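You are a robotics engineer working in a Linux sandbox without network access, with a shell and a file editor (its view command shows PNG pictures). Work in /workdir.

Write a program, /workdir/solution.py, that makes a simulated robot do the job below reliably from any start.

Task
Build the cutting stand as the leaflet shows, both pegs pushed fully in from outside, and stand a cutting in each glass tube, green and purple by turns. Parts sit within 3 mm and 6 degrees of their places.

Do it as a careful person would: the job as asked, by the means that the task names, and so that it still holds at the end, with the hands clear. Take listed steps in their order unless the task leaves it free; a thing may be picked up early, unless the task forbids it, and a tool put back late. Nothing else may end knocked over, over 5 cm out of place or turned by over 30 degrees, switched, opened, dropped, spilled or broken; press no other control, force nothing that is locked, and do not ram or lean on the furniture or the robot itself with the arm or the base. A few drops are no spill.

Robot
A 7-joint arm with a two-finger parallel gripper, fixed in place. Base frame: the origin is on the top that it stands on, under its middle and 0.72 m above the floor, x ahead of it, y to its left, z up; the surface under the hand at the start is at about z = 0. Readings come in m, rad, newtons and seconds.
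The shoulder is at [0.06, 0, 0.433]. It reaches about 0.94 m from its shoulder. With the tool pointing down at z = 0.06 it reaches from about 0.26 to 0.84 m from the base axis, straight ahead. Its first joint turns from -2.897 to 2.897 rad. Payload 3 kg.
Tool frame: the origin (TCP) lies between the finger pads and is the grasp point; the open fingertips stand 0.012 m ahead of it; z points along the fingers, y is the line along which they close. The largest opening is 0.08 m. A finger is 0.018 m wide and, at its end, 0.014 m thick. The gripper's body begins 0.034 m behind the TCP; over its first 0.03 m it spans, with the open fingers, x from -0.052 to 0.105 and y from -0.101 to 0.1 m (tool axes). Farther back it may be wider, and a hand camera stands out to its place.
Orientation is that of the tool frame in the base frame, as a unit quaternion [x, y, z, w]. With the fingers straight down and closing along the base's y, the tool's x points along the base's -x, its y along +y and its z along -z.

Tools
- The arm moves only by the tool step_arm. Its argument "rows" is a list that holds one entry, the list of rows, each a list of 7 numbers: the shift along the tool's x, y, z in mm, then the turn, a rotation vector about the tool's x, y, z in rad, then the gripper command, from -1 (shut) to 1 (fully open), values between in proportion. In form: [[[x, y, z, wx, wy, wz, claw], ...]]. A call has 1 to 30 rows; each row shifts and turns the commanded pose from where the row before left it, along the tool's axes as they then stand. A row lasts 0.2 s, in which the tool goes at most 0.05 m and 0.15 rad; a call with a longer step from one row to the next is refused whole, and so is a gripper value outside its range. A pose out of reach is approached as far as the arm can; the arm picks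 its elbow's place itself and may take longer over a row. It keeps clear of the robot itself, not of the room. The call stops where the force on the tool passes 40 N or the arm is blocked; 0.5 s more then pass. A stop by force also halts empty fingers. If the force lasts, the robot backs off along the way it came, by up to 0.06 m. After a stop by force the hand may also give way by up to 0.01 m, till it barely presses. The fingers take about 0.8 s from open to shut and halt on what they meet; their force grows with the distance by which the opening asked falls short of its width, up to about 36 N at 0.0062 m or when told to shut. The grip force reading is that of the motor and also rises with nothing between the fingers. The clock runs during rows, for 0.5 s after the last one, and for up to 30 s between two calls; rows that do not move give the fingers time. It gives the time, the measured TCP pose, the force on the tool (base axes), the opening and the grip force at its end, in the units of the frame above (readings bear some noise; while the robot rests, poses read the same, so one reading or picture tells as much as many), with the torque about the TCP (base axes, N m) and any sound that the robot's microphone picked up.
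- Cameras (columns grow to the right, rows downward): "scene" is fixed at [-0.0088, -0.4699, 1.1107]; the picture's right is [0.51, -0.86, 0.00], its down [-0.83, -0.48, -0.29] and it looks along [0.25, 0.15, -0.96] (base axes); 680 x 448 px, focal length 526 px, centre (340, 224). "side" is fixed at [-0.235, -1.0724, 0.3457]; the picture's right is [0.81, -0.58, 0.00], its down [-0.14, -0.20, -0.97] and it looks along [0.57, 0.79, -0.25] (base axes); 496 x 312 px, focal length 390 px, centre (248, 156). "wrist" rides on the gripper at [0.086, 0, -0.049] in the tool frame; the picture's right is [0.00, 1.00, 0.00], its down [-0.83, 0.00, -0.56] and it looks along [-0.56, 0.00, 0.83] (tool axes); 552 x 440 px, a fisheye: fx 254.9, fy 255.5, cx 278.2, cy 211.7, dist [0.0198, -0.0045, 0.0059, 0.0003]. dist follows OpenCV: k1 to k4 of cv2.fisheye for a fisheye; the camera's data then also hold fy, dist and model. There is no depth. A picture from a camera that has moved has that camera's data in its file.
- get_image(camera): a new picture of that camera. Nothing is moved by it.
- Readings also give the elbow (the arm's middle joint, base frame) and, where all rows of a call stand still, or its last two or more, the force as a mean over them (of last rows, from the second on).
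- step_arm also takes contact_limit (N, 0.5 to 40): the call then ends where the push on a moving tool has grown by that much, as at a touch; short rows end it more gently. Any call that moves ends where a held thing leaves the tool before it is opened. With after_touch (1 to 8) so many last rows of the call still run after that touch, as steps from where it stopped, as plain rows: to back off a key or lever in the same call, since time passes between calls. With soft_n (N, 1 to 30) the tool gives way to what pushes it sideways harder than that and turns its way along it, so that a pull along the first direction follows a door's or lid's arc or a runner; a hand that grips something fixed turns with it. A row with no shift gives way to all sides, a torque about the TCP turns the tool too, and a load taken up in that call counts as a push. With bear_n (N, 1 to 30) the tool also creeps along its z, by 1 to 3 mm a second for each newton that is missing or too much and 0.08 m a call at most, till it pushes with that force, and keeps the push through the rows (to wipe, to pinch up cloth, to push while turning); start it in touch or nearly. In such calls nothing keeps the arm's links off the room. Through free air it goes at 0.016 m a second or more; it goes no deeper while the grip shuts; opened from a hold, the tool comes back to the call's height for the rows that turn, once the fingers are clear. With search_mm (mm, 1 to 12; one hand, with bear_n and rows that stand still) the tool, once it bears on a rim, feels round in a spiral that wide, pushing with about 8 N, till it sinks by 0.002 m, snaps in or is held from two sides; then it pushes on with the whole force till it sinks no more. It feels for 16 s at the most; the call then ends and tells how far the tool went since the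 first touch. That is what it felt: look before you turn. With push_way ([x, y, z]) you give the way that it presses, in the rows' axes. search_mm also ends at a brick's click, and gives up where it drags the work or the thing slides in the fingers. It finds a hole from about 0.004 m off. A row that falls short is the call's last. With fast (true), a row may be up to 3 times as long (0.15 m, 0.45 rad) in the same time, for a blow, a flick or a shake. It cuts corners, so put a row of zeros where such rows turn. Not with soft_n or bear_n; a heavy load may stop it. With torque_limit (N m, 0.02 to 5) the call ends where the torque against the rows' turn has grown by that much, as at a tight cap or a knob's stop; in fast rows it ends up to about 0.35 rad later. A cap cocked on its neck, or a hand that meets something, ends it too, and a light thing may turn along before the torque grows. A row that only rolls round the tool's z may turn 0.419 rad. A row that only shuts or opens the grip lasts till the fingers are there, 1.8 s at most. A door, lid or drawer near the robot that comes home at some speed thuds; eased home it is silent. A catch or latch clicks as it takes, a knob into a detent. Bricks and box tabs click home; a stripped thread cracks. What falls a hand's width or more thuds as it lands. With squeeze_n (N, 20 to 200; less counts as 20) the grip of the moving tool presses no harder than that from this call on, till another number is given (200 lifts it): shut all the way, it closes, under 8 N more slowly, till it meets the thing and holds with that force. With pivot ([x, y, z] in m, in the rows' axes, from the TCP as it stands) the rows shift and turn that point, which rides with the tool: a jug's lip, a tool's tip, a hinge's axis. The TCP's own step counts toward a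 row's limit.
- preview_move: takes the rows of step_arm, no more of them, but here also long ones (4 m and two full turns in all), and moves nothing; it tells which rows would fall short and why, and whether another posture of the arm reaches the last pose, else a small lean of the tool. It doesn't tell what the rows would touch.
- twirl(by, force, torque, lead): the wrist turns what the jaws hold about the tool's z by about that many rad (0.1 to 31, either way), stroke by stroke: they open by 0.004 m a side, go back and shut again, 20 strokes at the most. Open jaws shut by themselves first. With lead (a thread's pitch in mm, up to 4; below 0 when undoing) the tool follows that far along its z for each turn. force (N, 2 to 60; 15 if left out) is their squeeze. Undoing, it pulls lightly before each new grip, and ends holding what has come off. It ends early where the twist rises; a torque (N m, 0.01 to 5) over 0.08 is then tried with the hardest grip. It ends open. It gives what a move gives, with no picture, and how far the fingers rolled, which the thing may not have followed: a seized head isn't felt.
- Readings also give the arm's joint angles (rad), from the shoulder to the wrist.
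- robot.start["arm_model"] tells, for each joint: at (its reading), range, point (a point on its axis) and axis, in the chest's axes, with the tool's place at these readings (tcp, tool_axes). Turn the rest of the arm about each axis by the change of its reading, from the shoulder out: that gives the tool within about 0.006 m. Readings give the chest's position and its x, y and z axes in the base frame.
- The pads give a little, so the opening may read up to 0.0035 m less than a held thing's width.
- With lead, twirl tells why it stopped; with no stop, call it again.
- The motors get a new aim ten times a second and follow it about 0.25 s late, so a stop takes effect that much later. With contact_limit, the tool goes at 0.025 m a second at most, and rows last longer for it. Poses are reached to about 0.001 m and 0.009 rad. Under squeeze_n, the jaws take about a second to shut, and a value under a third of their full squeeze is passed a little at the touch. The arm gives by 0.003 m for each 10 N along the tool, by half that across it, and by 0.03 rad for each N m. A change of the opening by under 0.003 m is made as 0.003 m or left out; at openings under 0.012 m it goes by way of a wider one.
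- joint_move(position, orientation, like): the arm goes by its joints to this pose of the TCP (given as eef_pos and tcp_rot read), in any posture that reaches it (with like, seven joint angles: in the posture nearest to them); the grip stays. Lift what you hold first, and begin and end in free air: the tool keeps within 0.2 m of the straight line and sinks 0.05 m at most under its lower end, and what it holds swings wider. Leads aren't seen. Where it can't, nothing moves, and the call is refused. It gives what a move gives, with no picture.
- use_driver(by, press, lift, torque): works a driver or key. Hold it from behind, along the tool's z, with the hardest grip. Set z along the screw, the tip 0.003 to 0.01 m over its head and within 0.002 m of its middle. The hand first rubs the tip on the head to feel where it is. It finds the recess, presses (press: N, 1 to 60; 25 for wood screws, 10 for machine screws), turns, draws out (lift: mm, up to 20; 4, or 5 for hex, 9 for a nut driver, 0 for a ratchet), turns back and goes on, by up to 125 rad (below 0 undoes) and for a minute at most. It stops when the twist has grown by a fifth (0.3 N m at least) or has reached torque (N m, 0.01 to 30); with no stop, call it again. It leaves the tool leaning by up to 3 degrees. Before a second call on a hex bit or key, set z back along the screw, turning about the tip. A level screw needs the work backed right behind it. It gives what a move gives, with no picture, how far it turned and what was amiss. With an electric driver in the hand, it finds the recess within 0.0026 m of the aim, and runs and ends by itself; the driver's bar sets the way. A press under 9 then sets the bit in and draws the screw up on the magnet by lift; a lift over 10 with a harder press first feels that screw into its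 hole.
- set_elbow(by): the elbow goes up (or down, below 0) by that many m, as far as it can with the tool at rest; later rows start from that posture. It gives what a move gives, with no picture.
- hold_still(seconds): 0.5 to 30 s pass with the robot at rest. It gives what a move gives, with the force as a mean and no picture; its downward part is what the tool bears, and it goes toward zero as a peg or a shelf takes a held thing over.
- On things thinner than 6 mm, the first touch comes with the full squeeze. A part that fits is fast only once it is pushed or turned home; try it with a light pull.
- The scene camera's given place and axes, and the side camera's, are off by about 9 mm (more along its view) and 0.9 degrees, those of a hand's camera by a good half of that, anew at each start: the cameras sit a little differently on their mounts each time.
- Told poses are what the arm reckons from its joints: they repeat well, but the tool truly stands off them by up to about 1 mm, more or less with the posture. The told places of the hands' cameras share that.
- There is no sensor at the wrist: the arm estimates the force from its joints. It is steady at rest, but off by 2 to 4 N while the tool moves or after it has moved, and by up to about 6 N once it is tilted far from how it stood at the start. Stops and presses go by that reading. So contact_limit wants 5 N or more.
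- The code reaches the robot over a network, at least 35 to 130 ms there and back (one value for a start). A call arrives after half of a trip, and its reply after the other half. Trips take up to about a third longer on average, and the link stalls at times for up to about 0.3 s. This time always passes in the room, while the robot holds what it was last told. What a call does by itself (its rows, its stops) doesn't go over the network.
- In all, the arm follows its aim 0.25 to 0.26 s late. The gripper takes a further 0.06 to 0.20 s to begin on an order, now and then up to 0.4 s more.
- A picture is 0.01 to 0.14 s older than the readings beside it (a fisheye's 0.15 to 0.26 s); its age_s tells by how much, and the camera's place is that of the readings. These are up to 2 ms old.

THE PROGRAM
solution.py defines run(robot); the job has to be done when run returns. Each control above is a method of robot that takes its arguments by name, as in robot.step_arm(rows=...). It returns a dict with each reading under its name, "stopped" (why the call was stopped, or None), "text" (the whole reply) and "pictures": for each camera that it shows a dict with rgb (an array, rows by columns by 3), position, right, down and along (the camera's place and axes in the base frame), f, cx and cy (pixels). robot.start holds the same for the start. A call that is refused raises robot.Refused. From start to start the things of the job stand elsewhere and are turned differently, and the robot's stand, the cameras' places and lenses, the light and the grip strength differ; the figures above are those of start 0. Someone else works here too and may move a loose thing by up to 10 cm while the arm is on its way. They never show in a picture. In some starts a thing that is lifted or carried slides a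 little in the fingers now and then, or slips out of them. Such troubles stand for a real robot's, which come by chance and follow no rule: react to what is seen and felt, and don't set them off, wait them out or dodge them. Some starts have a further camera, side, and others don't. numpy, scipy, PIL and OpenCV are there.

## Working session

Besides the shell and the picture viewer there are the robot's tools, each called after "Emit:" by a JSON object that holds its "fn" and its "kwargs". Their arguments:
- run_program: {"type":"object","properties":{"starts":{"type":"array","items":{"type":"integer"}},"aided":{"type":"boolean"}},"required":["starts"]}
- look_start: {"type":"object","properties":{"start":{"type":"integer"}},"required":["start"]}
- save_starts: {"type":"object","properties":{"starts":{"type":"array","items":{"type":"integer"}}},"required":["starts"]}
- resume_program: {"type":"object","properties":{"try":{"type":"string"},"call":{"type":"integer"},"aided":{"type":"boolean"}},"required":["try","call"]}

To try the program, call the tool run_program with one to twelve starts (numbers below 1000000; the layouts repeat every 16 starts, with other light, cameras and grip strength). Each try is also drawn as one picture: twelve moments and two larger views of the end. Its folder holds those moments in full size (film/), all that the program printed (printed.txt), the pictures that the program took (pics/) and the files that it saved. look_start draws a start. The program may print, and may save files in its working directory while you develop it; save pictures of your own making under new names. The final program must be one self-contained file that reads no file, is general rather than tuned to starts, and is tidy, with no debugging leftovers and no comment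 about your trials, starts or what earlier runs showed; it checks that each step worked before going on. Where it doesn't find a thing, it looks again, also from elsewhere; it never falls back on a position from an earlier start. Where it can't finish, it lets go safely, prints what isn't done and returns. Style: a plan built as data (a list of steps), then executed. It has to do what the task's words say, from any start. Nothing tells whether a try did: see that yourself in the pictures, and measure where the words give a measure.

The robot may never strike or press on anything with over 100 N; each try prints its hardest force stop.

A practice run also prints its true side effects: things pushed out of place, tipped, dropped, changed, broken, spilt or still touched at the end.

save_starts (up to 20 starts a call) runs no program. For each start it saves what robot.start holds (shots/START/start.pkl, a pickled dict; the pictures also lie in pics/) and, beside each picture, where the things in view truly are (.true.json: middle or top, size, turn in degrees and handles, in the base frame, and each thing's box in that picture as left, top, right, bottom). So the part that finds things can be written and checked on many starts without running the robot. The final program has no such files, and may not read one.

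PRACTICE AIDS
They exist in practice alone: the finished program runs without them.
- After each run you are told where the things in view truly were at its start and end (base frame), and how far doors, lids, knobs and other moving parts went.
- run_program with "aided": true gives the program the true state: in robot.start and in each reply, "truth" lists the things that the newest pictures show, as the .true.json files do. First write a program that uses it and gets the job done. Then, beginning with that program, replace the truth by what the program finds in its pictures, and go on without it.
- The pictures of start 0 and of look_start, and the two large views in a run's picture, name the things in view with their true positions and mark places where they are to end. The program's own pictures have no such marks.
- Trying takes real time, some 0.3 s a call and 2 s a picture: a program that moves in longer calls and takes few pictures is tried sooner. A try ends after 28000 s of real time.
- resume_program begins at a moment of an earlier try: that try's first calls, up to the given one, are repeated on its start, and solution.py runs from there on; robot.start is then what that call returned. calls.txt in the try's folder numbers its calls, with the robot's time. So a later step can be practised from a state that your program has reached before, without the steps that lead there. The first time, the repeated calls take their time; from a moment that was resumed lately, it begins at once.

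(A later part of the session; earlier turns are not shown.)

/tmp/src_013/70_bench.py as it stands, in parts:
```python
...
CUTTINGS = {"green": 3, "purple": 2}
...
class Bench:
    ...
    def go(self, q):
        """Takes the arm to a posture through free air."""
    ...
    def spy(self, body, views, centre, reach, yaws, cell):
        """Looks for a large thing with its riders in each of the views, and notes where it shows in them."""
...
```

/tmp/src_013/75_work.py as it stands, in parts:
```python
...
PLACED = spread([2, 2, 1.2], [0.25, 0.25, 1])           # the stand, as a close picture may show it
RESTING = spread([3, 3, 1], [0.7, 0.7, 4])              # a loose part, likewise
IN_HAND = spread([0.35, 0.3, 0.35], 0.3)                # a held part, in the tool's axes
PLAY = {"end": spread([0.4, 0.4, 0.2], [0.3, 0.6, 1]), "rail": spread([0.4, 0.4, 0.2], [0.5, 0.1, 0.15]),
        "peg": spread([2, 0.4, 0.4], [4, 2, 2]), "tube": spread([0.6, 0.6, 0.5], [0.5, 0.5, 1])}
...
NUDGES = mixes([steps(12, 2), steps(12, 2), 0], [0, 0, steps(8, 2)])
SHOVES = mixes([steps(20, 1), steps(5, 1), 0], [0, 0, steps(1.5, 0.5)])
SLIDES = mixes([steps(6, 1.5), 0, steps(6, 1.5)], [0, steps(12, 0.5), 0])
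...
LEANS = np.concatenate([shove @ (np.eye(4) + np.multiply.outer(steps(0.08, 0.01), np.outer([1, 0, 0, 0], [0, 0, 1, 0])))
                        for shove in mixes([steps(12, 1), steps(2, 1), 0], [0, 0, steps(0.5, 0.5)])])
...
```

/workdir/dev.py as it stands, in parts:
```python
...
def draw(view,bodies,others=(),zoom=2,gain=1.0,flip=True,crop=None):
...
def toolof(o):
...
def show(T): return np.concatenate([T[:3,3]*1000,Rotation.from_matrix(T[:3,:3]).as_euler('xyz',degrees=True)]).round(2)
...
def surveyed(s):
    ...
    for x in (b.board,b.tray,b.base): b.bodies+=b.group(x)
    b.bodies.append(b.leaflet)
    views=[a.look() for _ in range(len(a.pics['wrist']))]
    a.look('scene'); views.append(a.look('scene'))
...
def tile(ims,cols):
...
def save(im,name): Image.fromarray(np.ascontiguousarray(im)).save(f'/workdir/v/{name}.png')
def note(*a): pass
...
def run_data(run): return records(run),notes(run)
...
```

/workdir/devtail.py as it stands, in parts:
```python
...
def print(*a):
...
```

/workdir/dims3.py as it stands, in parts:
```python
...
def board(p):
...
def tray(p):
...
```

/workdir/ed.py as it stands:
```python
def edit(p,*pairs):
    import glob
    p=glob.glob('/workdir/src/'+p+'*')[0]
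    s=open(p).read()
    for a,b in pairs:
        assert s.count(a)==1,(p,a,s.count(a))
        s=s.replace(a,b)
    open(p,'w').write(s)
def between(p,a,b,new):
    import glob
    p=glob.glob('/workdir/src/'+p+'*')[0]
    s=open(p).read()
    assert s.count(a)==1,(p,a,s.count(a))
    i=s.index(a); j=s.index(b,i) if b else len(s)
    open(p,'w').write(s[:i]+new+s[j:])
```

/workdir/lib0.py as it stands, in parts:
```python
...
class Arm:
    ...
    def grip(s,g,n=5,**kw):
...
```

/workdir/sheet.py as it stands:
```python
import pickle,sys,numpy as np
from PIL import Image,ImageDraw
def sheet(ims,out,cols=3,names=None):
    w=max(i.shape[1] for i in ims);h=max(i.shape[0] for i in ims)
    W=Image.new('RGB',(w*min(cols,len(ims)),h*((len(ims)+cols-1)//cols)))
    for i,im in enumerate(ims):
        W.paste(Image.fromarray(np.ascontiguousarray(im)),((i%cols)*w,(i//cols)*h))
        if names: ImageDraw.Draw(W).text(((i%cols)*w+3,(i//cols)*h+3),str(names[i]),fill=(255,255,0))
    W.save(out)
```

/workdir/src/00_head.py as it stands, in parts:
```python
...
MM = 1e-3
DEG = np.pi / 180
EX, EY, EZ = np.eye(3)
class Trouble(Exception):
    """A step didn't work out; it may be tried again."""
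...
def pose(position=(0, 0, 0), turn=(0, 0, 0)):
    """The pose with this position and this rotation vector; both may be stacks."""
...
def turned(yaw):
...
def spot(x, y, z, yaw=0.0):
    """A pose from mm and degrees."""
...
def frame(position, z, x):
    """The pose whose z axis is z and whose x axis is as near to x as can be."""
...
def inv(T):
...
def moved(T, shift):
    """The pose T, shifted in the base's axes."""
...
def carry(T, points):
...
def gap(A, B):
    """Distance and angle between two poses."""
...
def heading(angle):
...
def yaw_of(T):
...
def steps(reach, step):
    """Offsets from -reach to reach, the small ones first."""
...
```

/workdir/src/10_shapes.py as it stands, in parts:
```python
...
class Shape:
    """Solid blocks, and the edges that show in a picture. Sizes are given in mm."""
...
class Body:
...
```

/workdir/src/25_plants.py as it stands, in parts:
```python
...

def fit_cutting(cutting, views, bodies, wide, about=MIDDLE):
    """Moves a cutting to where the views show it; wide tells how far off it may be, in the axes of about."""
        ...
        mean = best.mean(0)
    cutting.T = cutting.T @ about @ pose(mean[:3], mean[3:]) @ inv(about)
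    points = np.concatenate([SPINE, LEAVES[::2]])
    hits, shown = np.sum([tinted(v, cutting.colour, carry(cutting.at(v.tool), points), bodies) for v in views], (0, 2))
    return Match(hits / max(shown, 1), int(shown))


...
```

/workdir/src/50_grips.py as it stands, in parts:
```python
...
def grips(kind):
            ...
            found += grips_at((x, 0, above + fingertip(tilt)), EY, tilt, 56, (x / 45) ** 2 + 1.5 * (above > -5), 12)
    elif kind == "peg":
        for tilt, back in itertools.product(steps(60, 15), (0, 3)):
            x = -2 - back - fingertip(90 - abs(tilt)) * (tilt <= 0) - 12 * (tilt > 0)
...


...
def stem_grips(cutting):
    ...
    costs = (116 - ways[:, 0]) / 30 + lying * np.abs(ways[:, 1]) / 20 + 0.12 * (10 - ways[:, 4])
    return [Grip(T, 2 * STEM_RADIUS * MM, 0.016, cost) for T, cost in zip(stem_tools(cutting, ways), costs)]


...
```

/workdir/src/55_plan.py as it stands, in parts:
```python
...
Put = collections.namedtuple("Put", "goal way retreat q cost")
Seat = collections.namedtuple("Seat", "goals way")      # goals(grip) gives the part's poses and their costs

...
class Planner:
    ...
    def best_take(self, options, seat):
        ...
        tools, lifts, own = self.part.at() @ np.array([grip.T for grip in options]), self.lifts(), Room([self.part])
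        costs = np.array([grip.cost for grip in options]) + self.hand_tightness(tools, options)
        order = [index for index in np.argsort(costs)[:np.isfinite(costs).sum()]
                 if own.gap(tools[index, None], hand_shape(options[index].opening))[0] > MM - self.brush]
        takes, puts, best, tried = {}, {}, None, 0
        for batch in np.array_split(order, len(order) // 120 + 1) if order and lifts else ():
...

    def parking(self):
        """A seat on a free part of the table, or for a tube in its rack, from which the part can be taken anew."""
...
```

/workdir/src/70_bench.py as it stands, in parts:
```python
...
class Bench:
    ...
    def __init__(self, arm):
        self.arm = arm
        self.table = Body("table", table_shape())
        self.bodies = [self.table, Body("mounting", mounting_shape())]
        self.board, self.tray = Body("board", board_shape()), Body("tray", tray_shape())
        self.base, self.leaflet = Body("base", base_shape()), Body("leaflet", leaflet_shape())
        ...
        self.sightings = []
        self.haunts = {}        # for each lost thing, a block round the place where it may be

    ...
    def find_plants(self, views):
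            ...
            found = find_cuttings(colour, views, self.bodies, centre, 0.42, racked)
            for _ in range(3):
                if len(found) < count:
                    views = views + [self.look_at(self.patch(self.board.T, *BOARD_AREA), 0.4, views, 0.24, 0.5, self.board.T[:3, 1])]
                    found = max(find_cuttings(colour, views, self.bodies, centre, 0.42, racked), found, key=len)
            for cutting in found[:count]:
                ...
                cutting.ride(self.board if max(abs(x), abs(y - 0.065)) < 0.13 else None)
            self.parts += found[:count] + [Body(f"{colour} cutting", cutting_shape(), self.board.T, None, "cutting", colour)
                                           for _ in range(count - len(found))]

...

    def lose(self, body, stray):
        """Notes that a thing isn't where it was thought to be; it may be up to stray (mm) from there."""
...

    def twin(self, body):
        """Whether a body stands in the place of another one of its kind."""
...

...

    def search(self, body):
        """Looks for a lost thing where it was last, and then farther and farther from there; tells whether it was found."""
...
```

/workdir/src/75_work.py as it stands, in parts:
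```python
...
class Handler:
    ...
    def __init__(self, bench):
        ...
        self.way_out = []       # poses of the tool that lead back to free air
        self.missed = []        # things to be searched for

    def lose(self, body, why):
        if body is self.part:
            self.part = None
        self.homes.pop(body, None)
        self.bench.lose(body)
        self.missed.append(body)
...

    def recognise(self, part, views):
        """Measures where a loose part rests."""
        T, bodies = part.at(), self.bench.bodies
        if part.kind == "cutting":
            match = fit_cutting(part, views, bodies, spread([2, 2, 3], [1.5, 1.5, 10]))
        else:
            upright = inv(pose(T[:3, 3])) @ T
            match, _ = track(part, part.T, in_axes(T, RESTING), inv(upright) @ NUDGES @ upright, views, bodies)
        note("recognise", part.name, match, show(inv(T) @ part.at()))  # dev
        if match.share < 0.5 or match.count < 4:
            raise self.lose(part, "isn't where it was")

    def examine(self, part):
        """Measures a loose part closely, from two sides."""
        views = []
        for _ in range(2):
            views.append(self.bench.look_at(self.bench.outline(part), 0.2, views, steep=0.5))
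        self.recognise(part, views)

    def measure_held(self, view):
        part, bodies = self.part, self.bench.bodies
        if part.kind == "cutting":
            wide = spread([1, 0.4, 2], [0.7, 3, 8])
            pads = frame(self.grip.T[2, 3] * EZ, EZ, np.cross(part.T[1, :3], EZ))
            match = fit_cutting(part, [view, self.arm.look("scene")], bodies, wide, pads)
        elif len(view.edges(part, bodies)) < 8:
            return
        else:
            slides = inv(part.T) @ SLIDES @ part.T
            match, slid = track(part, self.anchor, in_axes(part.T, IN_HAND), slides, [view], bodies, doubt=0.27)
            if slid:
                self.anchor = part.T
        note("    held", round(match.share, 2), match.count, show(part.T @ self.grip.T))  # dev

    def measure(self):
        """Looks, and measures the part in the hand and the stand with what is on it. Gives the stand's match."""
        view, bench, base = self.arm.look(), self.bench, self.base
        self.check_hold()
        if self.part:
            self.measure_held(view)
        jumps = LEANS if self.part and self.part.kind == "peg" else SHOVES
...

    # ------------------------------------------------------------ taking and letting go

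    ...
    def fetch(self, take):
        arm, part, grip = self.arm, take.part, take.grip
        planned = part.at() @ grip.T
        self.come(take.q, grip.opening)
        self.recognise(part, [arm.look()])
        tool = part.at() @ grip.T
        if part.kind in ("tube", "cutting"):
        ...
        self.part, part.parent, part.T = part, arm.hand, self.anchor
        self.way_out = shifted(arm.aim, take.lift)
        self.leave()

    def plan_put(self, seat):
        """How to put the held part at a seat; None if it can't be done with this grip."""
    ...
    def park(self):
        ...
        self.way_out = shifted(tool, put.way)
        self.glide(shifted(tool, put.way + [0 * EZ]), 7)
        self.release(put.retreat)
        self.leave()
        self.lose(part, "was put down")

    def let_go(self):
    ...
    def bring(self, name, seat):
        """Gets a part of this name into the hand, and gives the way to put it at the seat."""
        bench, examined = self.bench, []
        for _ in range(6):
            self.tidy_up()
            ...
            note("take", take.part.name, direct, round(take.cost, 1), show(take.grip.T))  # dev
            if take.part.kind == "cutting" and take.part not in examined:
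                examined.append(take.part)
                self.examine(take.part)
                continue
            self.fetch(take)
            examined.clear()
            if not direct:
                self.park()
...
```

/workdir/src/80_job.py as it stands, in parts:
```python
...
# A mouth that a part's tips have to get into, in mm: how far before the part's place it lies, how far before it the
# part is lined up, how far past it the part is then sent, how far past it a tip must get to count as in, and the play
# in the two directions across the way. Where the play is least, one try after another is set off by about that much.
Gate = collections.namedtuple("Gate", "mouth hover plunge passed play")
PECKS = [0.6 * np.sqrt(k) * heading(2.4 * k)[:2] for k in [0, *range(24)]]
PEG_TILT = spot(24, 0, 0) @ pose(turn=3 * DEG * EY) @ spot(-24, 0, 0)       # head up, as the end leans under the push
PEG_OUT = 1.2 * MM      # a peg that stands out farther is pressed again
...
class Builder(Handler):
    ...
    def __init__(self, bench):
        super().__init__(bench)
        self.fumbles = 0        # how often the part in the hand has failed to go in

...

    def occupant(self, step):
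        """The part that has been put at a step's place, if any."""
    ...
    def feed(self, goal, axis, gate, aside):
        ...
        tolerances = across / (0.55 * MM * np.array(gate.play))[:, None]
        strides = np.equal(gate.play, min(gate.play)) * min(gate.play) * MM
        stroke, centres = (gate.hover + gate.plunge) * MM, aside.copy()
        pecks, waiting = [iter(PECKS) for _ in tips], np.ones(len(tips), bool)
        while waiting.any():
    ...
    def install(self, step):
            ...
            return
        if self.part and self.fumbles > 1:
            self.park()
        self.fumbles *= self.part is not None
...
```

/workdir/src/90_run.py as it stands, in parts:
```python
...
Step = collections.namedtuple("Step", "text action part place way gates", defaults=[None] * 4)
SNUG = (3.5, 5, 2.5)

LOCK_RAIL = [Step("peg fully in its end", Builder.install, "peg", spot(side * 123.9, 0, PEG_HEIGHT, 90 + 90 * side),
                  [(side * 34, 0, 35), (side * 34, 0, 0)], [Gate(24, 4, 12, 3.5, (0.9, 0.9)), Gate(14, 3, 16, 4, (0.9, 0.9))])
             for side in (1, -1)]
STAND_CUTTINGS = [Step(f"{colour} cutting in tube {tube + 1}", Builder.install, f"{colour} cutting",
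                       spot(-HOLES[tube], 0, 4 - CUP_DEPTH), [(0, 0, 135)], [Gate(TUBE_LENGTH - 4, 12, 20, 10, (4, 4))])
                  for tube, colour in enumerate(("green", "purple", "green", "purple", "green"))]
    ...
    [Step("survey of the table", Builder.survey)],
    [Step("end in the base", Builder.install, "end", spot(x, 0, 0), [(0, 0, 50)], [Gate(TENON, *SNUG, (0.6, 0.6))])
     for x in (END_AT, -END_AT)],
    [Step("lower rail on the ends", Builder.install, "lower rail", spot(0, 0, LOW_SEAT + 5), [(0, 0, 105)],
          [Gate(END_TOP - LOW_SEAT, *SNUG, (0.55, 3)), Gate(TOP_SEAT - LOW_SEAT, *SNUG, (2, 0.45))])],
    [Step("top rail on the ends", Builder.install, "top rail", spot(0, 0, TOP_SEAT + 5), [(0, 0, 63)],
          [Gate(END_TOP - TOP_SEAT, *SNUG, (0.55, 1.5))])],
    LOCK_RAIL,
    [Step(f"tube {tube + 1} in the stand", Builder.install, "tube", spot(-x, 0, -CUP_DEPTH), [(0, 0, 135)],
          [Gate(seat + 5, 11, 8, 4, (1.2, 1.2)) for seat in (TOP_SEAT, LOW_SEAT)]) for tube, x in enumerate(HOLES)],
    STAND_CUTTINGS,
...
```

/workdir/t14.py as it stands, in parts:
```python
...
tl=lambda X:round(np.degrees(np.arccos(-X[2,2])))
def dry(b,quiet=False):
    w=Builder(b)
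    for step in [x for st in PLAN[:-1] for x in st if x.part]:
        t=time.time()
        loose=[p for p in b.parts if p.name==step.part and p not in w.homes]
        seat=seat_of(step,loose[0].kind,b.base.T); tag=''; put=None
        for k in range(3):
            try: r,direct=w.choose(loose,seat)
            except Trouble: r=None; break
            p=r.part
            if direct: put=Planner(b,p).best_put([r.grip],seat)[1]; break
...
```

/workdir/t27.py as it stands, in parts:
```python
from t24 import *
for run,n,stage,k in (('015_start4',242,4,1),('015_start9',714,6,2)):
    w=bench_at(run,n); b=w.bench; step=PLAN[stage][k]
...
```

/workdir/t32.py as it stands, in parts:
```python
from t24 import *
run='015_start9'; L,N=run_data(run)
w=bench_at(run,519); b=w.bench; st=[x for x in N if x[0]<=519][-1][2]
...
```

```bash
cd /workdir && cat > /tmp/p4.py <<'EOF'
from ed import edit,between
between('70','    def lose(self, body, stray):','    def twin(self, body):','''    def suspect(self, body, stray):
        """Keeps quick moves away from where a thing may be: up to stray (mm) from its last place."""
        axes = turned(yaw_of(body.at()))
        points = carry(inv(axes), np.concatenate([self.outline(member) for member in self.group(body)])) / MM
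        self.haunts[body] = Body("haunt", Shape().solid(points.min(0) - [stray, stray, 500], points.max(0) + [stray, stray, 0]), axes)

    def lose(self, body):
        """Notes that a thing isn't where it was thought to be."""
        if body.parent not in (self.tray, self.board):
            body.ride(None)
        gone = self.group(body)
        self.bodies = [other for other in self.bodies if other not in gone]

''')
between('70','    def search(self, body):',None,'''    def locate(self, body):
        """Looks for a thing where it was last, and then farther and farther from there; tells whether it was found."""
        last = middle_of(body) * [1, 1, 0]
        areas = [(last, 0.15), (last, 0.3)] + [(last + 0.33 * heading(angle * DEG), 0.2) for angle in range(0, 360, 60)]
        for centre, reach in areas[:2] if body in self.rests else areas:
            views, area = [], self.patch(pose(centre), (-800 * reach, 800 * reach), (-800 * reach, 800 * reach), 20)
            with contextlib.suppress(Trouble):
                for _ in range(4 if body.kind == "cutting" else 2):
                    views.append(self.look_at(area, 0.14 + 0.8 * reach, views, 0.2))
            if len(views) < 2:
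                continue
            if body in self.rests:
                found = self.spy(body, views, centre, reach, yaw_of(body.T) + steps(88, 2) * DEG, 0.003)
            else:
                found = (self.spy_cutting if body.kind == "cutting" else self.spy_part)(body, views, centre, reach)
            note("search", body.name, found, show(body.T))  # dev
            if found:
                return True
        return False

    def moved_along(self, part):
        """Looks whether the tray or the board that a lost part was on has moved; if not, the part counts as loose."""
        carrier, place, last = part.parent, part.T, part.parent.T
        part.ride(None)
        self.suspect(carrier, 60)
        self.locate(carrier)
        del self.haunts[carrier]
        distance, angle = gap(last, carrier.T)
        if distance > 0.005 or angle > 2.5 * DEG:
            part.parent, part.T = carrier, place
        else:
            carrier.T = last
        return part.parent is not None

    def search(self, body):
        """Tries to find a lost thing again; tells whether it was found."""
        found = body.parent and self.moved_along(body) or self.locate(body)
        if found:
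            self.haunts.pop(body, None)
            self.bodies += self.group(body)
        return found
''')
edit('70',('''Body(f"{colour} cutting", cutting_shape(), self.board.T, None, "cutting", colour)
''','''Body(f"{colour} cutting", cutting_shape(), self.board.T, None, "cutting", colour)
'''))
edit('75',
('''    def lose(self, body, why):
        if body is self.part:
            self.part = None
        self.homes.pop(body, None)
''','''    def lose(self, body, why, stray=30):
        """Notes that a thing has to be searched for, and gives the trouble that this is."""
        if body is self.part:
            self.part = None
        else:
            self.bench.suspect(body, stray)
        self.homes.pop(body, None)
'''),
('''        self.missed = []        # things to be searched for
''','''        self.missed = []        # things to be searched for
        self.close_ups = {}     # the last close pictures of the cutting that is to be taken next
'''))
between('75','    def recognise(self, part, views):','    # ------------------------------------------------------------ taking and letting go','''    def recognise(self, part, views):
        """Measures where a loose part rests, and makes sure that the last of the views shows it there."""
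        T, bodies = part.at(), self.bench.bodies
        if part.kind == "cutting":
            fit_cutting(part, views, bodies, spread([2, 2, 3], [1.5, 1.5, 10]))
            match = cutting_match(part, views[-1:], bodies)
        else:
            upright = inv(pose(T[:3, 3])) @ T
            match, _ = track(part, part.T, in_axes(T, RESTING), inv(upright) @ NUDGES @ upright, views, bodies)
        note("recognise", part.name, match, show(inv(T) @ part.at()))  # dev
        if match.share < 0.5 or match.count < 4:
            part.put(T)
            raise self.lose(part, "isn't where it was", 60)

    def examine(self, part):
        """Measures a loose part closely, from two sides."""
        views = []
        for _ in range(2):
            views.append(self.bench.look_at(self.bench.outline(part), 0.2, views, steep=0.5))
        self.recognise(part, views)
        self.close_ups = {part: views}

    def measure_held(self, view):
        part, bodies, last = self.part, self.bench.bodies, self.part.T
        if part.kind == "cutting":
            part.T, views = self.anchor, [view, self.arm.look("scene")]
            pads = frame(self.grip.T[2, 3] * EZ, EZ, np.cross(part.T[1, :3], EZ))
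            wide = spread([1, 0.4, 2], [0.7, 2, 8])
            for widened in (wide, wide * [2, 1, 2, 1, 5, 2]):
                match = fit_cutting(part, views, bodies, widened, pads)
                if stem_shows(part, views, bodies, 1):
                    break
                part.T = self.anchor
            else:
                part.T = last
        elif len(view.edges(part, bodies)) < 8:
            return
        else:
            slides = inv(part.T) @ SLIDES @ part.T
            match, slid = track(part, self.anchor, in_axes(part.T, IN_HAND), slides, [view], bodies, doubt=0.27)
            if slid:
                self.anchor = part.T
        note("    held", round(match.share, 2), match.count, show(part.T @ self.grip.T))  # dev

    def measure(self):
        """Looks, and measures the part in the hand and the stand with what is on it. Tells whether the stand showed."""
        view, bench, base = self.arm.look(), self.bench, self.base
        self.check_hold()
        if self.part:
            self.measure_held(view)
        jumps = LEANS if self.part and self.part.kind == "peg" else SHOVES
        riders = [(body, home, PLAY[body.kind]) for body, home in self.homes.items() if body.kind in PLAY]
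        before = {body: body.T for body in bench.group(base)}
        match, jumped = track(base, bench.levelled(base), PLACED, jumps, [view], bench.bodies, riders)
        showed = match.share > 0.55 or match.count < 15
        if match.share <= 0.55:
            for body, T in before.items():
                body.T = T
        self.view, self.stand, (x, y, _, position) = view, base.T, base.T[:3].T
        base.T = frame(position, np.cross(x, y), x)
        note("    stand", round(match.share, 2), match.count, jumped, show(base.T), "lean", round(x @ self.stand[:3, 2] / DEG, 1))  # dev
        return showed

    def find_stand(self):
        """Makes sure that the stand is where it's thought to be, if need be by a look from elsewhere."""
        if not self.measure():
            last, q = self.base.T, self.arm.q
            trouble = self.lose(self.base, "has moved", 100)
            self.tidy_up()
            if self.base not in self.bench.bodies or gap(last, self.base.T)[0] > 0.005 or gap(last, self.base.T)[1] > 2 * DEG:
                raise trouble
            self.bench.go(q)
            self.measure()

''')
edit('25',('''    cutting.T = cutting.T @ about @ pose(mean[:3], mean[3:]) @ inv(about)
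    points = np.concatenate([SPINE, LEAVES[::2]])
    hits, shown = np.sum([tinted(v, cutting.colour, carry(cutting.at(v.tool), points), bodies) for v in views], (0, 2))
    return Match(hits / max(shown, 1), int(shown))
''','''    cutting.T = cutting.T @ about @ pose(mean[:3], mean[3:]) @ inv(about)
    return cutting_match(cutting, views, bodies)
'''),
('''def fit_cutting(''','''def cutting_match(cutting, views, bodies):
    points = np.concatenate([SPINE, LEAVES[::2]])
    hits, shown = np.sum([tinted(v, cutting.colour, carry(cutting.at(v.tool), points), bodies) for v in views], (0, 2))
    return Match(hits / max(shown, 1), int(shown))


def fit_cutting('''))
edit('75',('''        self.recognise(part, [arm.look()])
''','''        self.recognise(part, self.close_ups.pop(part, []) + [arm.look()])
'''),
('''        planned = part.at() @ grip.T
        self.come(take.q, grip.opening)
''','''        planned = part.at() @ grip.T
        self.bench.tried.append(planned)
        self.come(take.q, grip.opening)
'''),
('''        self.way_out = shifted(arm.aim, take.lift)
        self.leave()
''','''        self.way_out = shifted(arm.aim, take.lift)
        self.leave()
        self.bench.tried.pop()
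'''),
('''        bench, examined = self.bench, []
''','''        bench = self.bench
'''),
('''take.part not in examined:
                examined.append(take.part)
                self.examine''','''take.part not in self.close_ups:
                self.examine'''),
('''            examined.clear()
''',''),
('''        self.glide(shifted(tool, put.way + [0 * EZ]), 7)
        self.release(put.retreat)
''','''        self.glide(shifted(tool, put.way + [0 * EZ]), 7)
        if part.kind == "tube" and gap(self.arm.T, tool)[0] > 0.01:
            raise Trouble("the tube doesn't go back into its rack")
        self.release(put.retreat)
'''))
edit('70',('''        self.haunts = {} ''','''        self.tried = []         # poses of the tool at which taking a part has failed
        self.haunts = {} '''))
edit('55',('''        costs = np.array([grip.cost for grip in options]) + self.hand_tightness(tools, options)
''','''        costs = np.array([grip.cost for grip in options]) + self.hand_tightness(tools, options)
        for failed in self.bench.tried:
            costs += 2 * np.exp(-np.linalg.norm((tools - failed)[:, :3] * [2, 2, 2, 40], axis=(1, 2)))
'''))
edit('50',('''    return [Grip(T, 2 * STEM_RADIUS * MM, 0.016, cost) for T, cost in zip(stem_tools(cutting, ways), costs)]
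''','''    tools = stem_tools(cutting, ways)
    costs += 1.5 * ((tools @ CAMERA)[:, 2, 3] > LEAF_AT * MM)       # the leaves would hide the stem from the camera
    return [Grip(T, 2 * STEM_RADIUS * MM, 0.016, cost) for T, cost in zip(tools, costs)]
'''))
# gates
edit('80',
('''# part is lined up, how far past it the part is then sent, how far past it a tip must get to count as in, and the play
# in the two directions across the way. Where the play is least, one try after another is set off by about that much.
Gate = collections.namedtuple("Gate", "mouth hover plunge passed play")
PECKS = [0.6 * np.sqrt(k) * heading(2.4 * k)[:2] for k in [0, *range(24)]]
''','''# part is lined up, how far past it the part is then sent, how far past it a tip must get to count as in, and the play
# in the two directions across the way. Where the play is least, the tries are set off along a spiral with this stride.
Gate = collections.namedtuple("Gate", "mouth hover plunge passed play stride tries")
PECKS = [0.6 * np.sqrt(k) * heading(2.4 * k)[:2] for k in [0, *range(20)]]
'''),
('''strides = np.equal(gate.play, min(gate.play)) * min(gate.play) * MM''','''strides = np.equal(gate.play, min(gate.play)) * gate.stride * MM'''),
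('''[iter(PECKS) for _ in tips]''','''[iter(PECKS[:gate.tries]) for _ in tips]'''),
('''        for _ in range(3):
            if (self.misses(goal) @ axis).max() < 1.5 * MM or self.part.kind == "peg":
                break
            self.arm.aim''','''        if self.part.kind == "cutting":
            sunk = self.glide([moved(self.arm.aim, -(self.misses(goal)[0] @ axis) * EZ)], 7)
            if not sunk and self.misses(goal)[0] @ axis > 0.02:
                raise Trouble("the cutting doesn't go down its tube")
        for _ in range(3 * (self.part.kind not in ("peg", "cutting"))):
            if (self.misses(goal) @ axis).max() < 1.5 * MM:
                break
            self.arm.aim'''),
('''        if self.part and self.fumbles > 1:
''','''        if self.part and self.fumbles > (self.part.kind not in ("peg", "cutting")):
'''),
('''            if part.kind == "cutting":
                match = fit_cutting''','''            if part.kind == "cutting":
                part.T, changes = home, twirls(range(0, 50, 5))
                part.T = home @ changes[likeness(part, changes, views).argmax()]
                match = fit_cutting'''))
edit('90',
('SNUG = (3.5, 5, 2.5)\n','\n\ndef snug(mouth, play):\n    """The gate of a wooden joint."""\n    return Gate(mouth, 3.5, 5, 2.5, play, min(play), 20)\n\n'),
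('''[(side * 34, 0, 35), (side * 34, 0, 0)], [Gate(24, 4, 12, 3.5, (0.9, 0.9)), Gate(14, 3, 16, 4, (0.9, 0.9))])''',
 '''[(side * 34, 0, 35), (side * 34, 0, 0)],
                  [Gate(24, 4, 12, 3.5, (0.9, 0.9), 1.5, 7), Gate(14, 3, 16, 4, (0.9, 0.9), 0.9, 5)])'''),
('[Gate(TUBE_LENGTH - 4, 12, 20, 10, (4, 4))]','[Gate(TUBE_LENGTH - 4, 12, 20, 10, (4, 4), 5, 6)]'),
('[Gate(TENON, *SNUG, (0.6, 0.6))]','[snug(TENON, (0.6, 0.6))]'),
('[Gate(END_TOP - LOW_SEAT, *SNUG, (0.55, 3)), Gate(TOP_SEAT - LOW_SEAT, *SNUG, (2, 0.45))]','[snug(END_TOP - LOW_SEAT, (0.55, 3)), snug(TOP_SEAT - LOW_SEAT, (2, 0.45))]'),
('[Gate(END_TOP - TOP_SEAT, *SNUG, (0.55, 1.5))]','[snug(END_TOP - TOP_SEAT, (0.55, 1.5))]'),
('[Gate(seat + 5, 11, 8, 4, (1.2, 1.2)) for seat in (TOP_SEAT, LOW_SEAT)]) for tube, x in enumerate(HOLES)],','[Gate(seat + 5, 11, 8, 4, (1.2, 1.2), 2, 14) for seat in (TOP_SEAT, LOW_SEAT)])\n     for tube, x in enumerate(HOLES)],'))
EOF
python /tmp/p4.py; cat > t33.py <<'EOF'
from t26 import *
# how many edges does the plant mask drop, and are cuttings found
for run in ['015_start4','015_start9','015_start12','015_start14','016_start20','016_start25','016_start30','017_start1','017_start5','017_start7','017_start14']:
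    b,views=survey_of(run); out=[]
    for body in (b.tray,b.base,b.board,b.parts[0],b.parts[2],b.parts[4],b.parts[7]):
        n=sum(len(v.edges(body,b.bodies)) for v in views); f=foliage; globals()['x']=0
        import dev; dev.__dict__['foliage']=lambda v:np.zeros(v.rgb.shape[:2],np.float32)
        m=sum(len(v.edges(body,b.bodies)) for v in views); dev.__dict__['foliage']=f
        out.append('%d/%d'%(n,m))
    centre,racked=carry(b.board.T,[0,.13,.05]),[b.board.T@spot(x,115,SHEET) for x in RACK_HOLES]
    print(run,*out,[[tuple(show(inv(b.board.T)@c.T)[:3].round().astype(int).tolist()) for c in find_cuttings(col,views,b.bodies,centre,.42,racked)] for col in CUTTINGS])
    run_data.cache_clear()
EOF
python t33.py
```

```text
015_start4 161/161 624/627 1048/1144 291/291 161/161 27/27 153/162 [[(-48, 120, 9), (2, 117, 9), (-26, 152, 126)], [(100, 114, 7), (98, 130, 9)]]
015_start9 147/147 647/647 1019/1196 99/99 88/88 22/22 158/158 [[(3, 114, 9), (-104, 227, 1), (-132, 193, 2)], [(51, 114, 8), (142, 12, 1)]]
015_start12 153/153 754/754 1231/1304 106/106 96/96 25/25 210/210 [[(-41, 165, 34), (-300, 240, -1), (-94, 228, 0)], [(64, 156, 40), (220, 118, 2)]]
015_start14 153/153 743/743 1176/1269 203/203 79/79 16/16 211/212 [[(-50, 115, 9), (1, 111, 9), (-171, 195, 2)], [(54, 113, 8), (38, 212, 3)]]
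016_start20 141/141 582/589 1118/1225 134/134 105/105 24/24 152/157 [[(-50, 111, 8), (3, 116, 8), (-25, 153, 125)], [(101, 114, 7), (98, 129, 10)]]
016_start25 147/147 647/647 1122/1315 176/176 169/169 25/25 222/222 [[(4, 115, 8), (-104, 226, 2), (-133, 194, 3)], [(50, 115, 8), (142, 12, 1)]]
016_start30 116/116 671/671 1119/1244 0/0 35/35 22/22 180/180 [[(-47, 115, 9), (5, 116, 9), (-171, 194, 1)], [(50, 115, 8), (38, 213, 3)]]
017_start1 135/135 640/646 1223/1323 88/88 82/82 19/19 222/224 [[(-46, 117, 8), (-138, 228, 2), (-51, 95, 10)], [(42, 72, 90), (144, 224, 0)]]
017_start5 144/144 674/674 1230/1329 231/231 57/57 24/24 201/201 [[(-126, 28, 11), (-36, 153, 10), (111, 194, 10)], [(52, 112, 8), (102, 115, 7)]]
017_start7 127/127 747/747 1160/1238 94/94 82/82 18/18 205/205 [[(4, 113, 9), (-114, 134, 11), (-16, 289, 2)], [(52, 114, 10), (190, 99, 1)]]
017_start14 154/154 724/724 1178/1276 204/204 76/76 16/16 209/211 [[(-50, 115, 8), (2, 112, 9), (-171, 194, 3)], [(50, 113, 8), (38, 213, 3)]]
```

```bash
cd /workdir && cat > /tmp/p5.py <<'EOF'
from ed import edit,between
edit('50',('''    elif kind == "peg":
        for tilt, back in''','''    elif kind == "base":        # a finger in each of two cups
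        return [grip for x in (-20, 20, -60, 60) for grip in grips_at((x, 0, 8), EX, 0, 20, abs(x) / 20, 6)]
    elif kind == "tray":        # across the ends' holder
        return [grip for x, tilt in itertools.product(range(-15, 106, 15), steps(30, 15))
                for grip in grips_at((x, -90.2, 13 + fingertip(tilt)), EY, tilt, 39.5, abs(x) / 60 + abs(tilt) / 30)]
    elif kind == "peg":
        for tilt, back in'''))
edit('55',('''Seat = collections''','''Slide = collections.namedtuple("Slide", "grip goal q cost")
Seat = collections'''),
('''    def parking(self):''','''    def slide(self, options, goal):
        """The best way to slide the part over the table to a goal with one of these grips; None if there is none."""
        group, found = self.bench.group(self.part), []
        room, riders = self.bench.room(group), Room(group[1:] + [self.bench.table])
        for grip in options:
            hand, (start, end) = hand_shape(grip.opening), np.array([self.part.at(), goal]) @ grip.T
            corners = [moved(start, 0.06 * EZ), start, end, moved(end, 0.06 * EZ)]
            cost = grip.cost + room.tightness(line_up(corners), hand).max() + riders.tightness(start[None], hand)[0]
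            effort, q = room.posture_path(corners, [(hand, np.eye(4))]) if np.isfinite(cost) else (np.inf, None)
            if q is not None:
                found.append(Slide(grip, goal, q[0], cost + effort))
        return min(found, key=lambda slide: slide.cost, default=None)

    def elbow_room(self, origin, points):
        """A short slide that takes these points of the part (mm) away from the robot; None if they have room enough."""
        bench, T = self.bench, self.part.T
        goals = np.array([T] + [moved(origin @ turned(yaw * DEG), far * heading(way * DEG))
                                for far in (0.02, 0.042) for way in range(0, 360, 30) for yaw in steps(24, 6)])
        places = (np.array([[x, y, 0, 1000] for x, y in points]) * MM @ goals.transpose(0, 2, 1))[..., :3] * [1, 1, 0] + 0.09 * EZ
        tall = [body for body in bench.bodies if body.kind in ("tube", "leaflet", "cutting")]
        robot, others = (ball_gaps(places, np.zeros(len(points)), Room(bodies).blocks).min(2) for bodies in ([bench.mounting], tall))
        if robot[0].min() > 0.078:
            return None
        cost = (((0.125 - robot).clip(0) / 0.03) ** 2 + ((0.07 - others).clip(0) / 0.03) ** 2).sum(1)
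        cost += np.linalg.norm((goals - T)[:, :3] * [0.5, 0.5, 0, 8], axis=(1, 2))
        room = bench.room(bench.group(self.part) + [bench.table])
        for index in np.argsort(cost)[:(cost < cost[0] - 1).sum()]:
            gaps = room.gap(line_up([T, goals[index]], 0.005, 0.03), self.part.shape)
            slide = gaps.min() >= min(gaps[0], 0.01) and gaps[-1] > 0.01 and self.slide(grips(self.part.kind), goals[index])
            if slide:
                return slide
        return None

    def parking(self):'''))
edit('70',('''        self.table = Body("table", table_shape())
        self.bodies = [self.table, Body("mounting", mounting_shape())]
''','''        self.table, self.mounting = Body("table", table_shape()), Body("mounting", mounting_shape())
        self.bodies = [self.table, self.mounting]
'''))
edit('80',('''    def occupant(self, step):''','''    def make_room(self, step):
        """Slides the base or the tray a little away from the robot if it stands too near for the hand to work there."""
        self.tidy_up()
        body = getattr(self.bench, step.part)
        if body not in self.origins:
            self.origins[body] = self.bench.levelled(body)
        for _ in range(2):
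            slide = Planner(self.bench, body).elbow_room(self.origins[body], step.place)
            if slide:
                self.drag(body, slide)
                self.tidy_up()

    def occupant(self, step):'''),
('''        self.fumbles = 0 ''','''        self.origins = {}       # where the things that may be slid aside stood at first
        self.fumbles = 0 '''))
edit('75',('''    def plan_put(self, seat):''','''    def drag(self, body, slide):
        """Slides a large thing over the table."""
        arm, bench, self.grip = self.arm, self.bench, slide.grip
        self.come(slide.q, slide.grip.opening)
        match, _ = track(body, bench.levelled(body), PLACED, NUDGES, [arm.look()], bench.bodies)
        note("drag", body.name, match, show(body.T), show(slide.goal))  # dev
        if match.share < 0.55:
            raise self.lose(body, "has moved", 100)
        tool = bench.levelled(body) @ slide.grip.T
        self.way_out = [moved(tool, 0.06 * EZ)]
        self.glide(self.way_out + [tool], 6)
        arm.jaws(0, 200)
        note("width", arm.width, "squeeze", arm.squeeze, "off", show(inv(tool) @ arm.T))  # dev
        if self.holding():
            start = arm.T
            self.glide([slide.goal @ inv(bench.levelled(body)) @ arm.aim], 15)
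            body.T = arm.T @ inv(start) @ body.T
        arm.jaws(slide.grip.opening)
        self.way_out = [moved(arm.aim, 0.06 * EZ)]
        self.lose(body, "was slid aside")

    def plan_put(self, seat):'''))
edit('90',('''    [Step("end in the base"''','''    [Step("room round the base", Builder.make_room, "base", [(-170, 0), (0, 0), (170, 0)])],
    [Step("end in the base"'''),
('''    [Step("lower rail on the ends"''','''    [Step("room round the tray", Builder.make_room, "tray", [(-112, -92), (-67, -92), (-40, 0), (40, 0), (-40, 87), (40, 87)])],
    [Step("lower rail on the ends"'''))
EOF
python /tmp/p5.py; python - <<'EOF'
s=open('/workdir/t14.py').read()
s=s.replace('''        t=time.time()
''','''        t=time.time()
        if step.action is Builder.make_room:
            body=getattr(b,step.part); sl=Planner(b,body).elbow_room(b.levelled(body),step.place)
            if sl: print('  ',step.text,show(inv(body.T)@sl.goal)[[0,1,5]],show(sl.grip.T),round(sl.cost,1),round(time.time()-t,1)); body.T=sl.goal
            continue
        if upto and step.part.endswith(upto): break
''').replace('def dry(b,quiet=False):','def dry(b,quiet=False,upto=None):')
open('/workdir/t14.py','w').write(s)
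s=open('/workdir/dev.py').read()
s=s.replace("    b.bodies.append(b.leaflet)\n","    b.bodies+=[b.leaflet,b.counter]; b.counter.ride(None)\n")
open('/workdir/dev.py','w').write(s)
EOF
cat > t34.py <<'EOF'
from t14 import *
for s in map(int,sys.argv[1:]):
    b=setup(s); print('start',s,show(b.base.T)[[0,1,5]]); dry(b,True,'cutting')
EOF
(python t34.py 0 1 2 3 4 5 6 7 > v/p22a.txt &  python t34.py 8 9 10 11 12 13 14 15 > v/p22b.txt; wait); cat v/p22a.txt v/p22b.txt | cut -c1-150
```

```text
start 0 [ 212.43 -215.13  -61.  ]
   room round the base [ 20.36  36.74 -24.  ] [ 20.   0.   8. 180.   0. -90.] 1.5 0.0
   room round the tray [42.    0.12 24.  ] [  0.   -90.2   27.05 180.   -15.   180.  ] 0.6 0.4
start 1 [555.63  71.86  50.33]
   top rail on the ends  NONE 1.0
start 2 [ 240.64 -280.48  -88.57]
   room round the tray [37.14 19.61 18.  ] [  0.   -90.2   27.05 180.    15.     0.  ] 0.6 0.4
   peg fully in its end PARK(4.9)  3.9 grip [-14.   0.   7.] 14 tilt 0 0 cam -0.0 lift 2 put 3.0 [84.3  0. ] 1.1 s
start 3 [349.51 313.58  84.61]
start 4 [333.39 338.79  99.72]
start 5 [ 408.87 -315.62   -1.2 ]
start 6 [313.97 352.58  81.78]
start 7 [346.76  53.5   40.71]
   room round the base [ 15.16 -13.05  18.  ] [ 20.   0.   8. 180.   0.  90.] 1.1 0.0
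start 8 [ 221.07 -107.96 -103.11]
   room round the base [ -9.53  40.91 -12.  ] [ 20.   0.   8. 180.   0.  90.] 1.7 0.0
   room round the tray [37.64 18.64 24.  ] [-15.  -90.2  25.  180.    0.    0. ] 1.1 0.3
   peg fully in its end PARK(4.8)  2.4 grip [-17.   0.   9.] 14 tilt 15 15 cam 0.3 lift 2 put 1.0 [84.3  0. ] 1.3 s
start 9 [339.17 367.41 106.1 ]
start 10 [ 398.74 -341.25    3.64]
start 11 [319.26 380.78  85.86]
start 12 [327.18 377.45  76.12]
start 13 [341.4  350.71  89.63]
start 14 [336.87 389.51  65.59]
start 15 [ 212.68 -322.7   -74.52]
   room round the base [-29.44  29.95 -24.  ] [ 20.   0.   8. 180.   0. -90.] 1.0 0.1
   room round the tray [36.12 21.43 24.  ] [ 30.   -90.2   27.05 180.    15.     0.  ] 1.0 0.3
   peg fully in its end PARK(6.6)  2.2 grip [-17.   0.   9.] 14 tilt 15 15 cam -0.3 lift 2 put 1.2 [84.3 -0. ] 0.9 s
```

```bash
cd /workdir && cat > t30.py <<'EOF'
from t14 import *
b=setup(1); w=Builder(b)
for p in list(b.parts):
    if p.kind=='end' or p.name=='lower rail': b.bodies.remove(p)
r=b.parts[1]; print(show(b.tray.T),show(r.at())); pl=Planner(b,r); lifts=pl.lifts(); print(len(lifts),lifts[:2])
opts=grips('rail'); tools=r.at()@np.array([g.T for g in opts]); c=pl.hand_tightness(tools,opts); ok=np.nonzero(np.isfinite(c))[0]
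print(len(ok),sum(pl.take(opts[i],lifts) is not None for i in ok[:100]), [show(opts[i].T)[[0,4]] for i in ok[:200:20]])
print(carry(r.at(),np.array([[-138,0,0],[-40,0,0],[40,0,0],[138,0,0]])*MM))
EOF
python t30.py
```

```text
[ 261.21 -147.63   -1.78    0.02    0.13  121.78] [ 187.24 -193.41   18.25    0.02    0.13  121.78]
0 []
327 0 [array([0., 0.]), array([-8., 20.]), array([-16.,   0.]), array([16., 20.]), array([-24.,  30.]), array([-32., -10.]), array([ 32., -50.]), array([-40.,  30.]), array([-48., -20.]), array([-56., -20.])]
[[ 0.26  -0.311  0.019]
 [ 0.208 -0.227  0.018]
 [ 0.166 -0.159  0.018]
 [ 0.115 -0.076  0.018]]
```

```bash
cd /workdir && python - <<'EOF'
from dev import *
from util import load
ims=[]
for s in (0,1,2,8,15,7):
    st=load(s)
    if 'side' not in st['pictures']: continue
    v=View(st['pictures']['side'],Mount(),toolof(st),.08)
    m=Body('m',Shape().box([-198,-131,68],[147,217,100]).ring([0,0,0],110,1,0))
    c=v.project(np.array([0,0,.06])).astype(int); print(s,c)
    ims.append(draw(v,[m],[],3,gain=min(2.5,110/np.median(v.rgb)),crop=[max(c[0]-110,0),max(c[1]-60,0),c[0]+110,c[1]+60]))
save(tile(ims[:4],2),'ov')
EOF
```

```text
0 [ 86 166]
1 [189 164]
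2 [ 44 182]
8 [122 177]
15 [ 48 166]
7 [365 128]
```

View /workdir/v/ov.png

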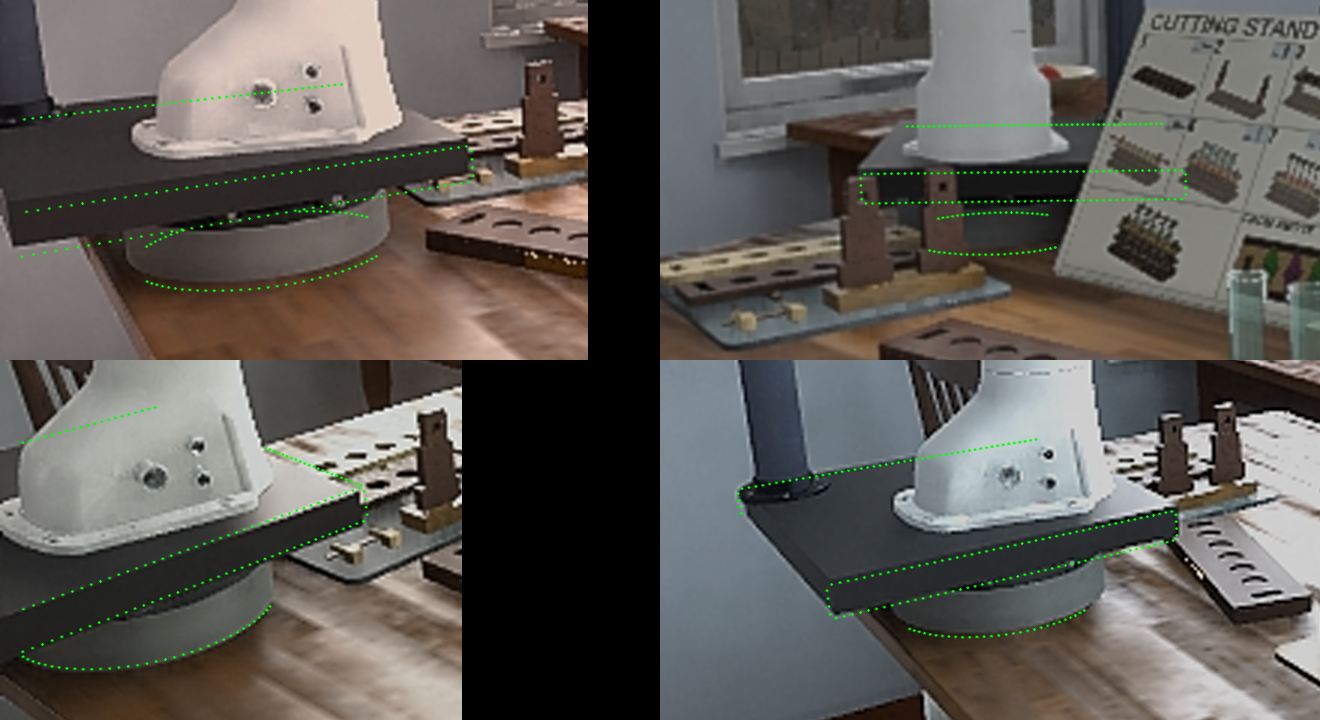

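```bash
cd /workdir && ls && wc -l src/* && cat build.sh && grep -n "mounting_shape" -A16 src/10_shapes.py | head -60
```

```text
ba0.py
ba1.py
build.sh
cal0.npy
cal7.npy
dev.py
devtail.py
dims.py
dims2.py
dims3.py
ed.py
fit7.pkl
kin.py
lg.sh
lib0.py
mkres.py
ov.py
pics
restore.py
runs
scenecal.pkl
sheet.py
shots
solution.py
src
src_008
start0
t1.py
t10.py
t11.py
t12.py
t13.py
t14.py
t15.py
t16.py
t17.py
t18.py
t19.py
t2.py
t20.py
t21.py
t22.py
t23.py
t24.py
t25.py
t26.py
t27.py
t28.py
t29.py
t3.py
t30.py
t31.py
t32.py
t33.py
t34.py
t4.py
t5.py
t6.py
t7.py
t8.py
t9.py
top.py
util.py
v
x1.py
x2.py
   100 src/00_head.py
   300 src/10_shapes.py
   302 src/20_vision.py
   160 src/25_plants.py
   281 src/30_reach.py
   105 src/40_arm.py
   124 src/50_grips.py
   191 src/55_plan.py
   328 src/70_bench.py
   284 src/75_work.py
   228 src/80_job.py
    72 src/90_run.py
  2475 total
#!/bin/bash
cd /workdir
if [ "$1" = final ]; then cat src/*.py | grep -v '# dev$' > solution.py; else cat src/*.py devtail.py > solution.py; fi
[ -n "$2" ] && cat $2 >> solution.py
python -c "import ast;ast.parse(open('solution.py').read())" && wc -l solution.py
255:def mounting_shape():
256-    """The robot's plate with the pedestal and the pole, and the arm's foot, in the base frame."""
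257-    s = Shape().solid([-198, -131, 68], [147, 217, 100]).solid([-110, -110, 0], [110, 110, 68])
258-    s.solid([-195, 138, 100], [-131, 202, 1200])
259-    return s.solid([-102, -96, 100], [90, 96, 190]).solid([-30, -62, 100], [130, 62, 250])
260-
261-
262-def table_shape():
263-    return Shape(opaque=False).solid([-2000, -2000, -200], [2000, 2000, 0])
264-
265-
266-@functools.lru_cache(None)
267-def hand_shape(opening, camera=True):
268-    """The fingers, the body with its box, the flange and the camera, in the tool's axes."""
269-    s, y = Shape(), opening / MM / 2
270-    for inner, outer, low, high in ((0, 14, -6, 12), (7, 22, -18, -4), (12, 27, -36, -16)):
271-        s.solid([-9.5, y + inner, low], [9.5, y + outer, high]).solid([-9.5, -y - outer, low], [9.5, -y - inner, high])
```

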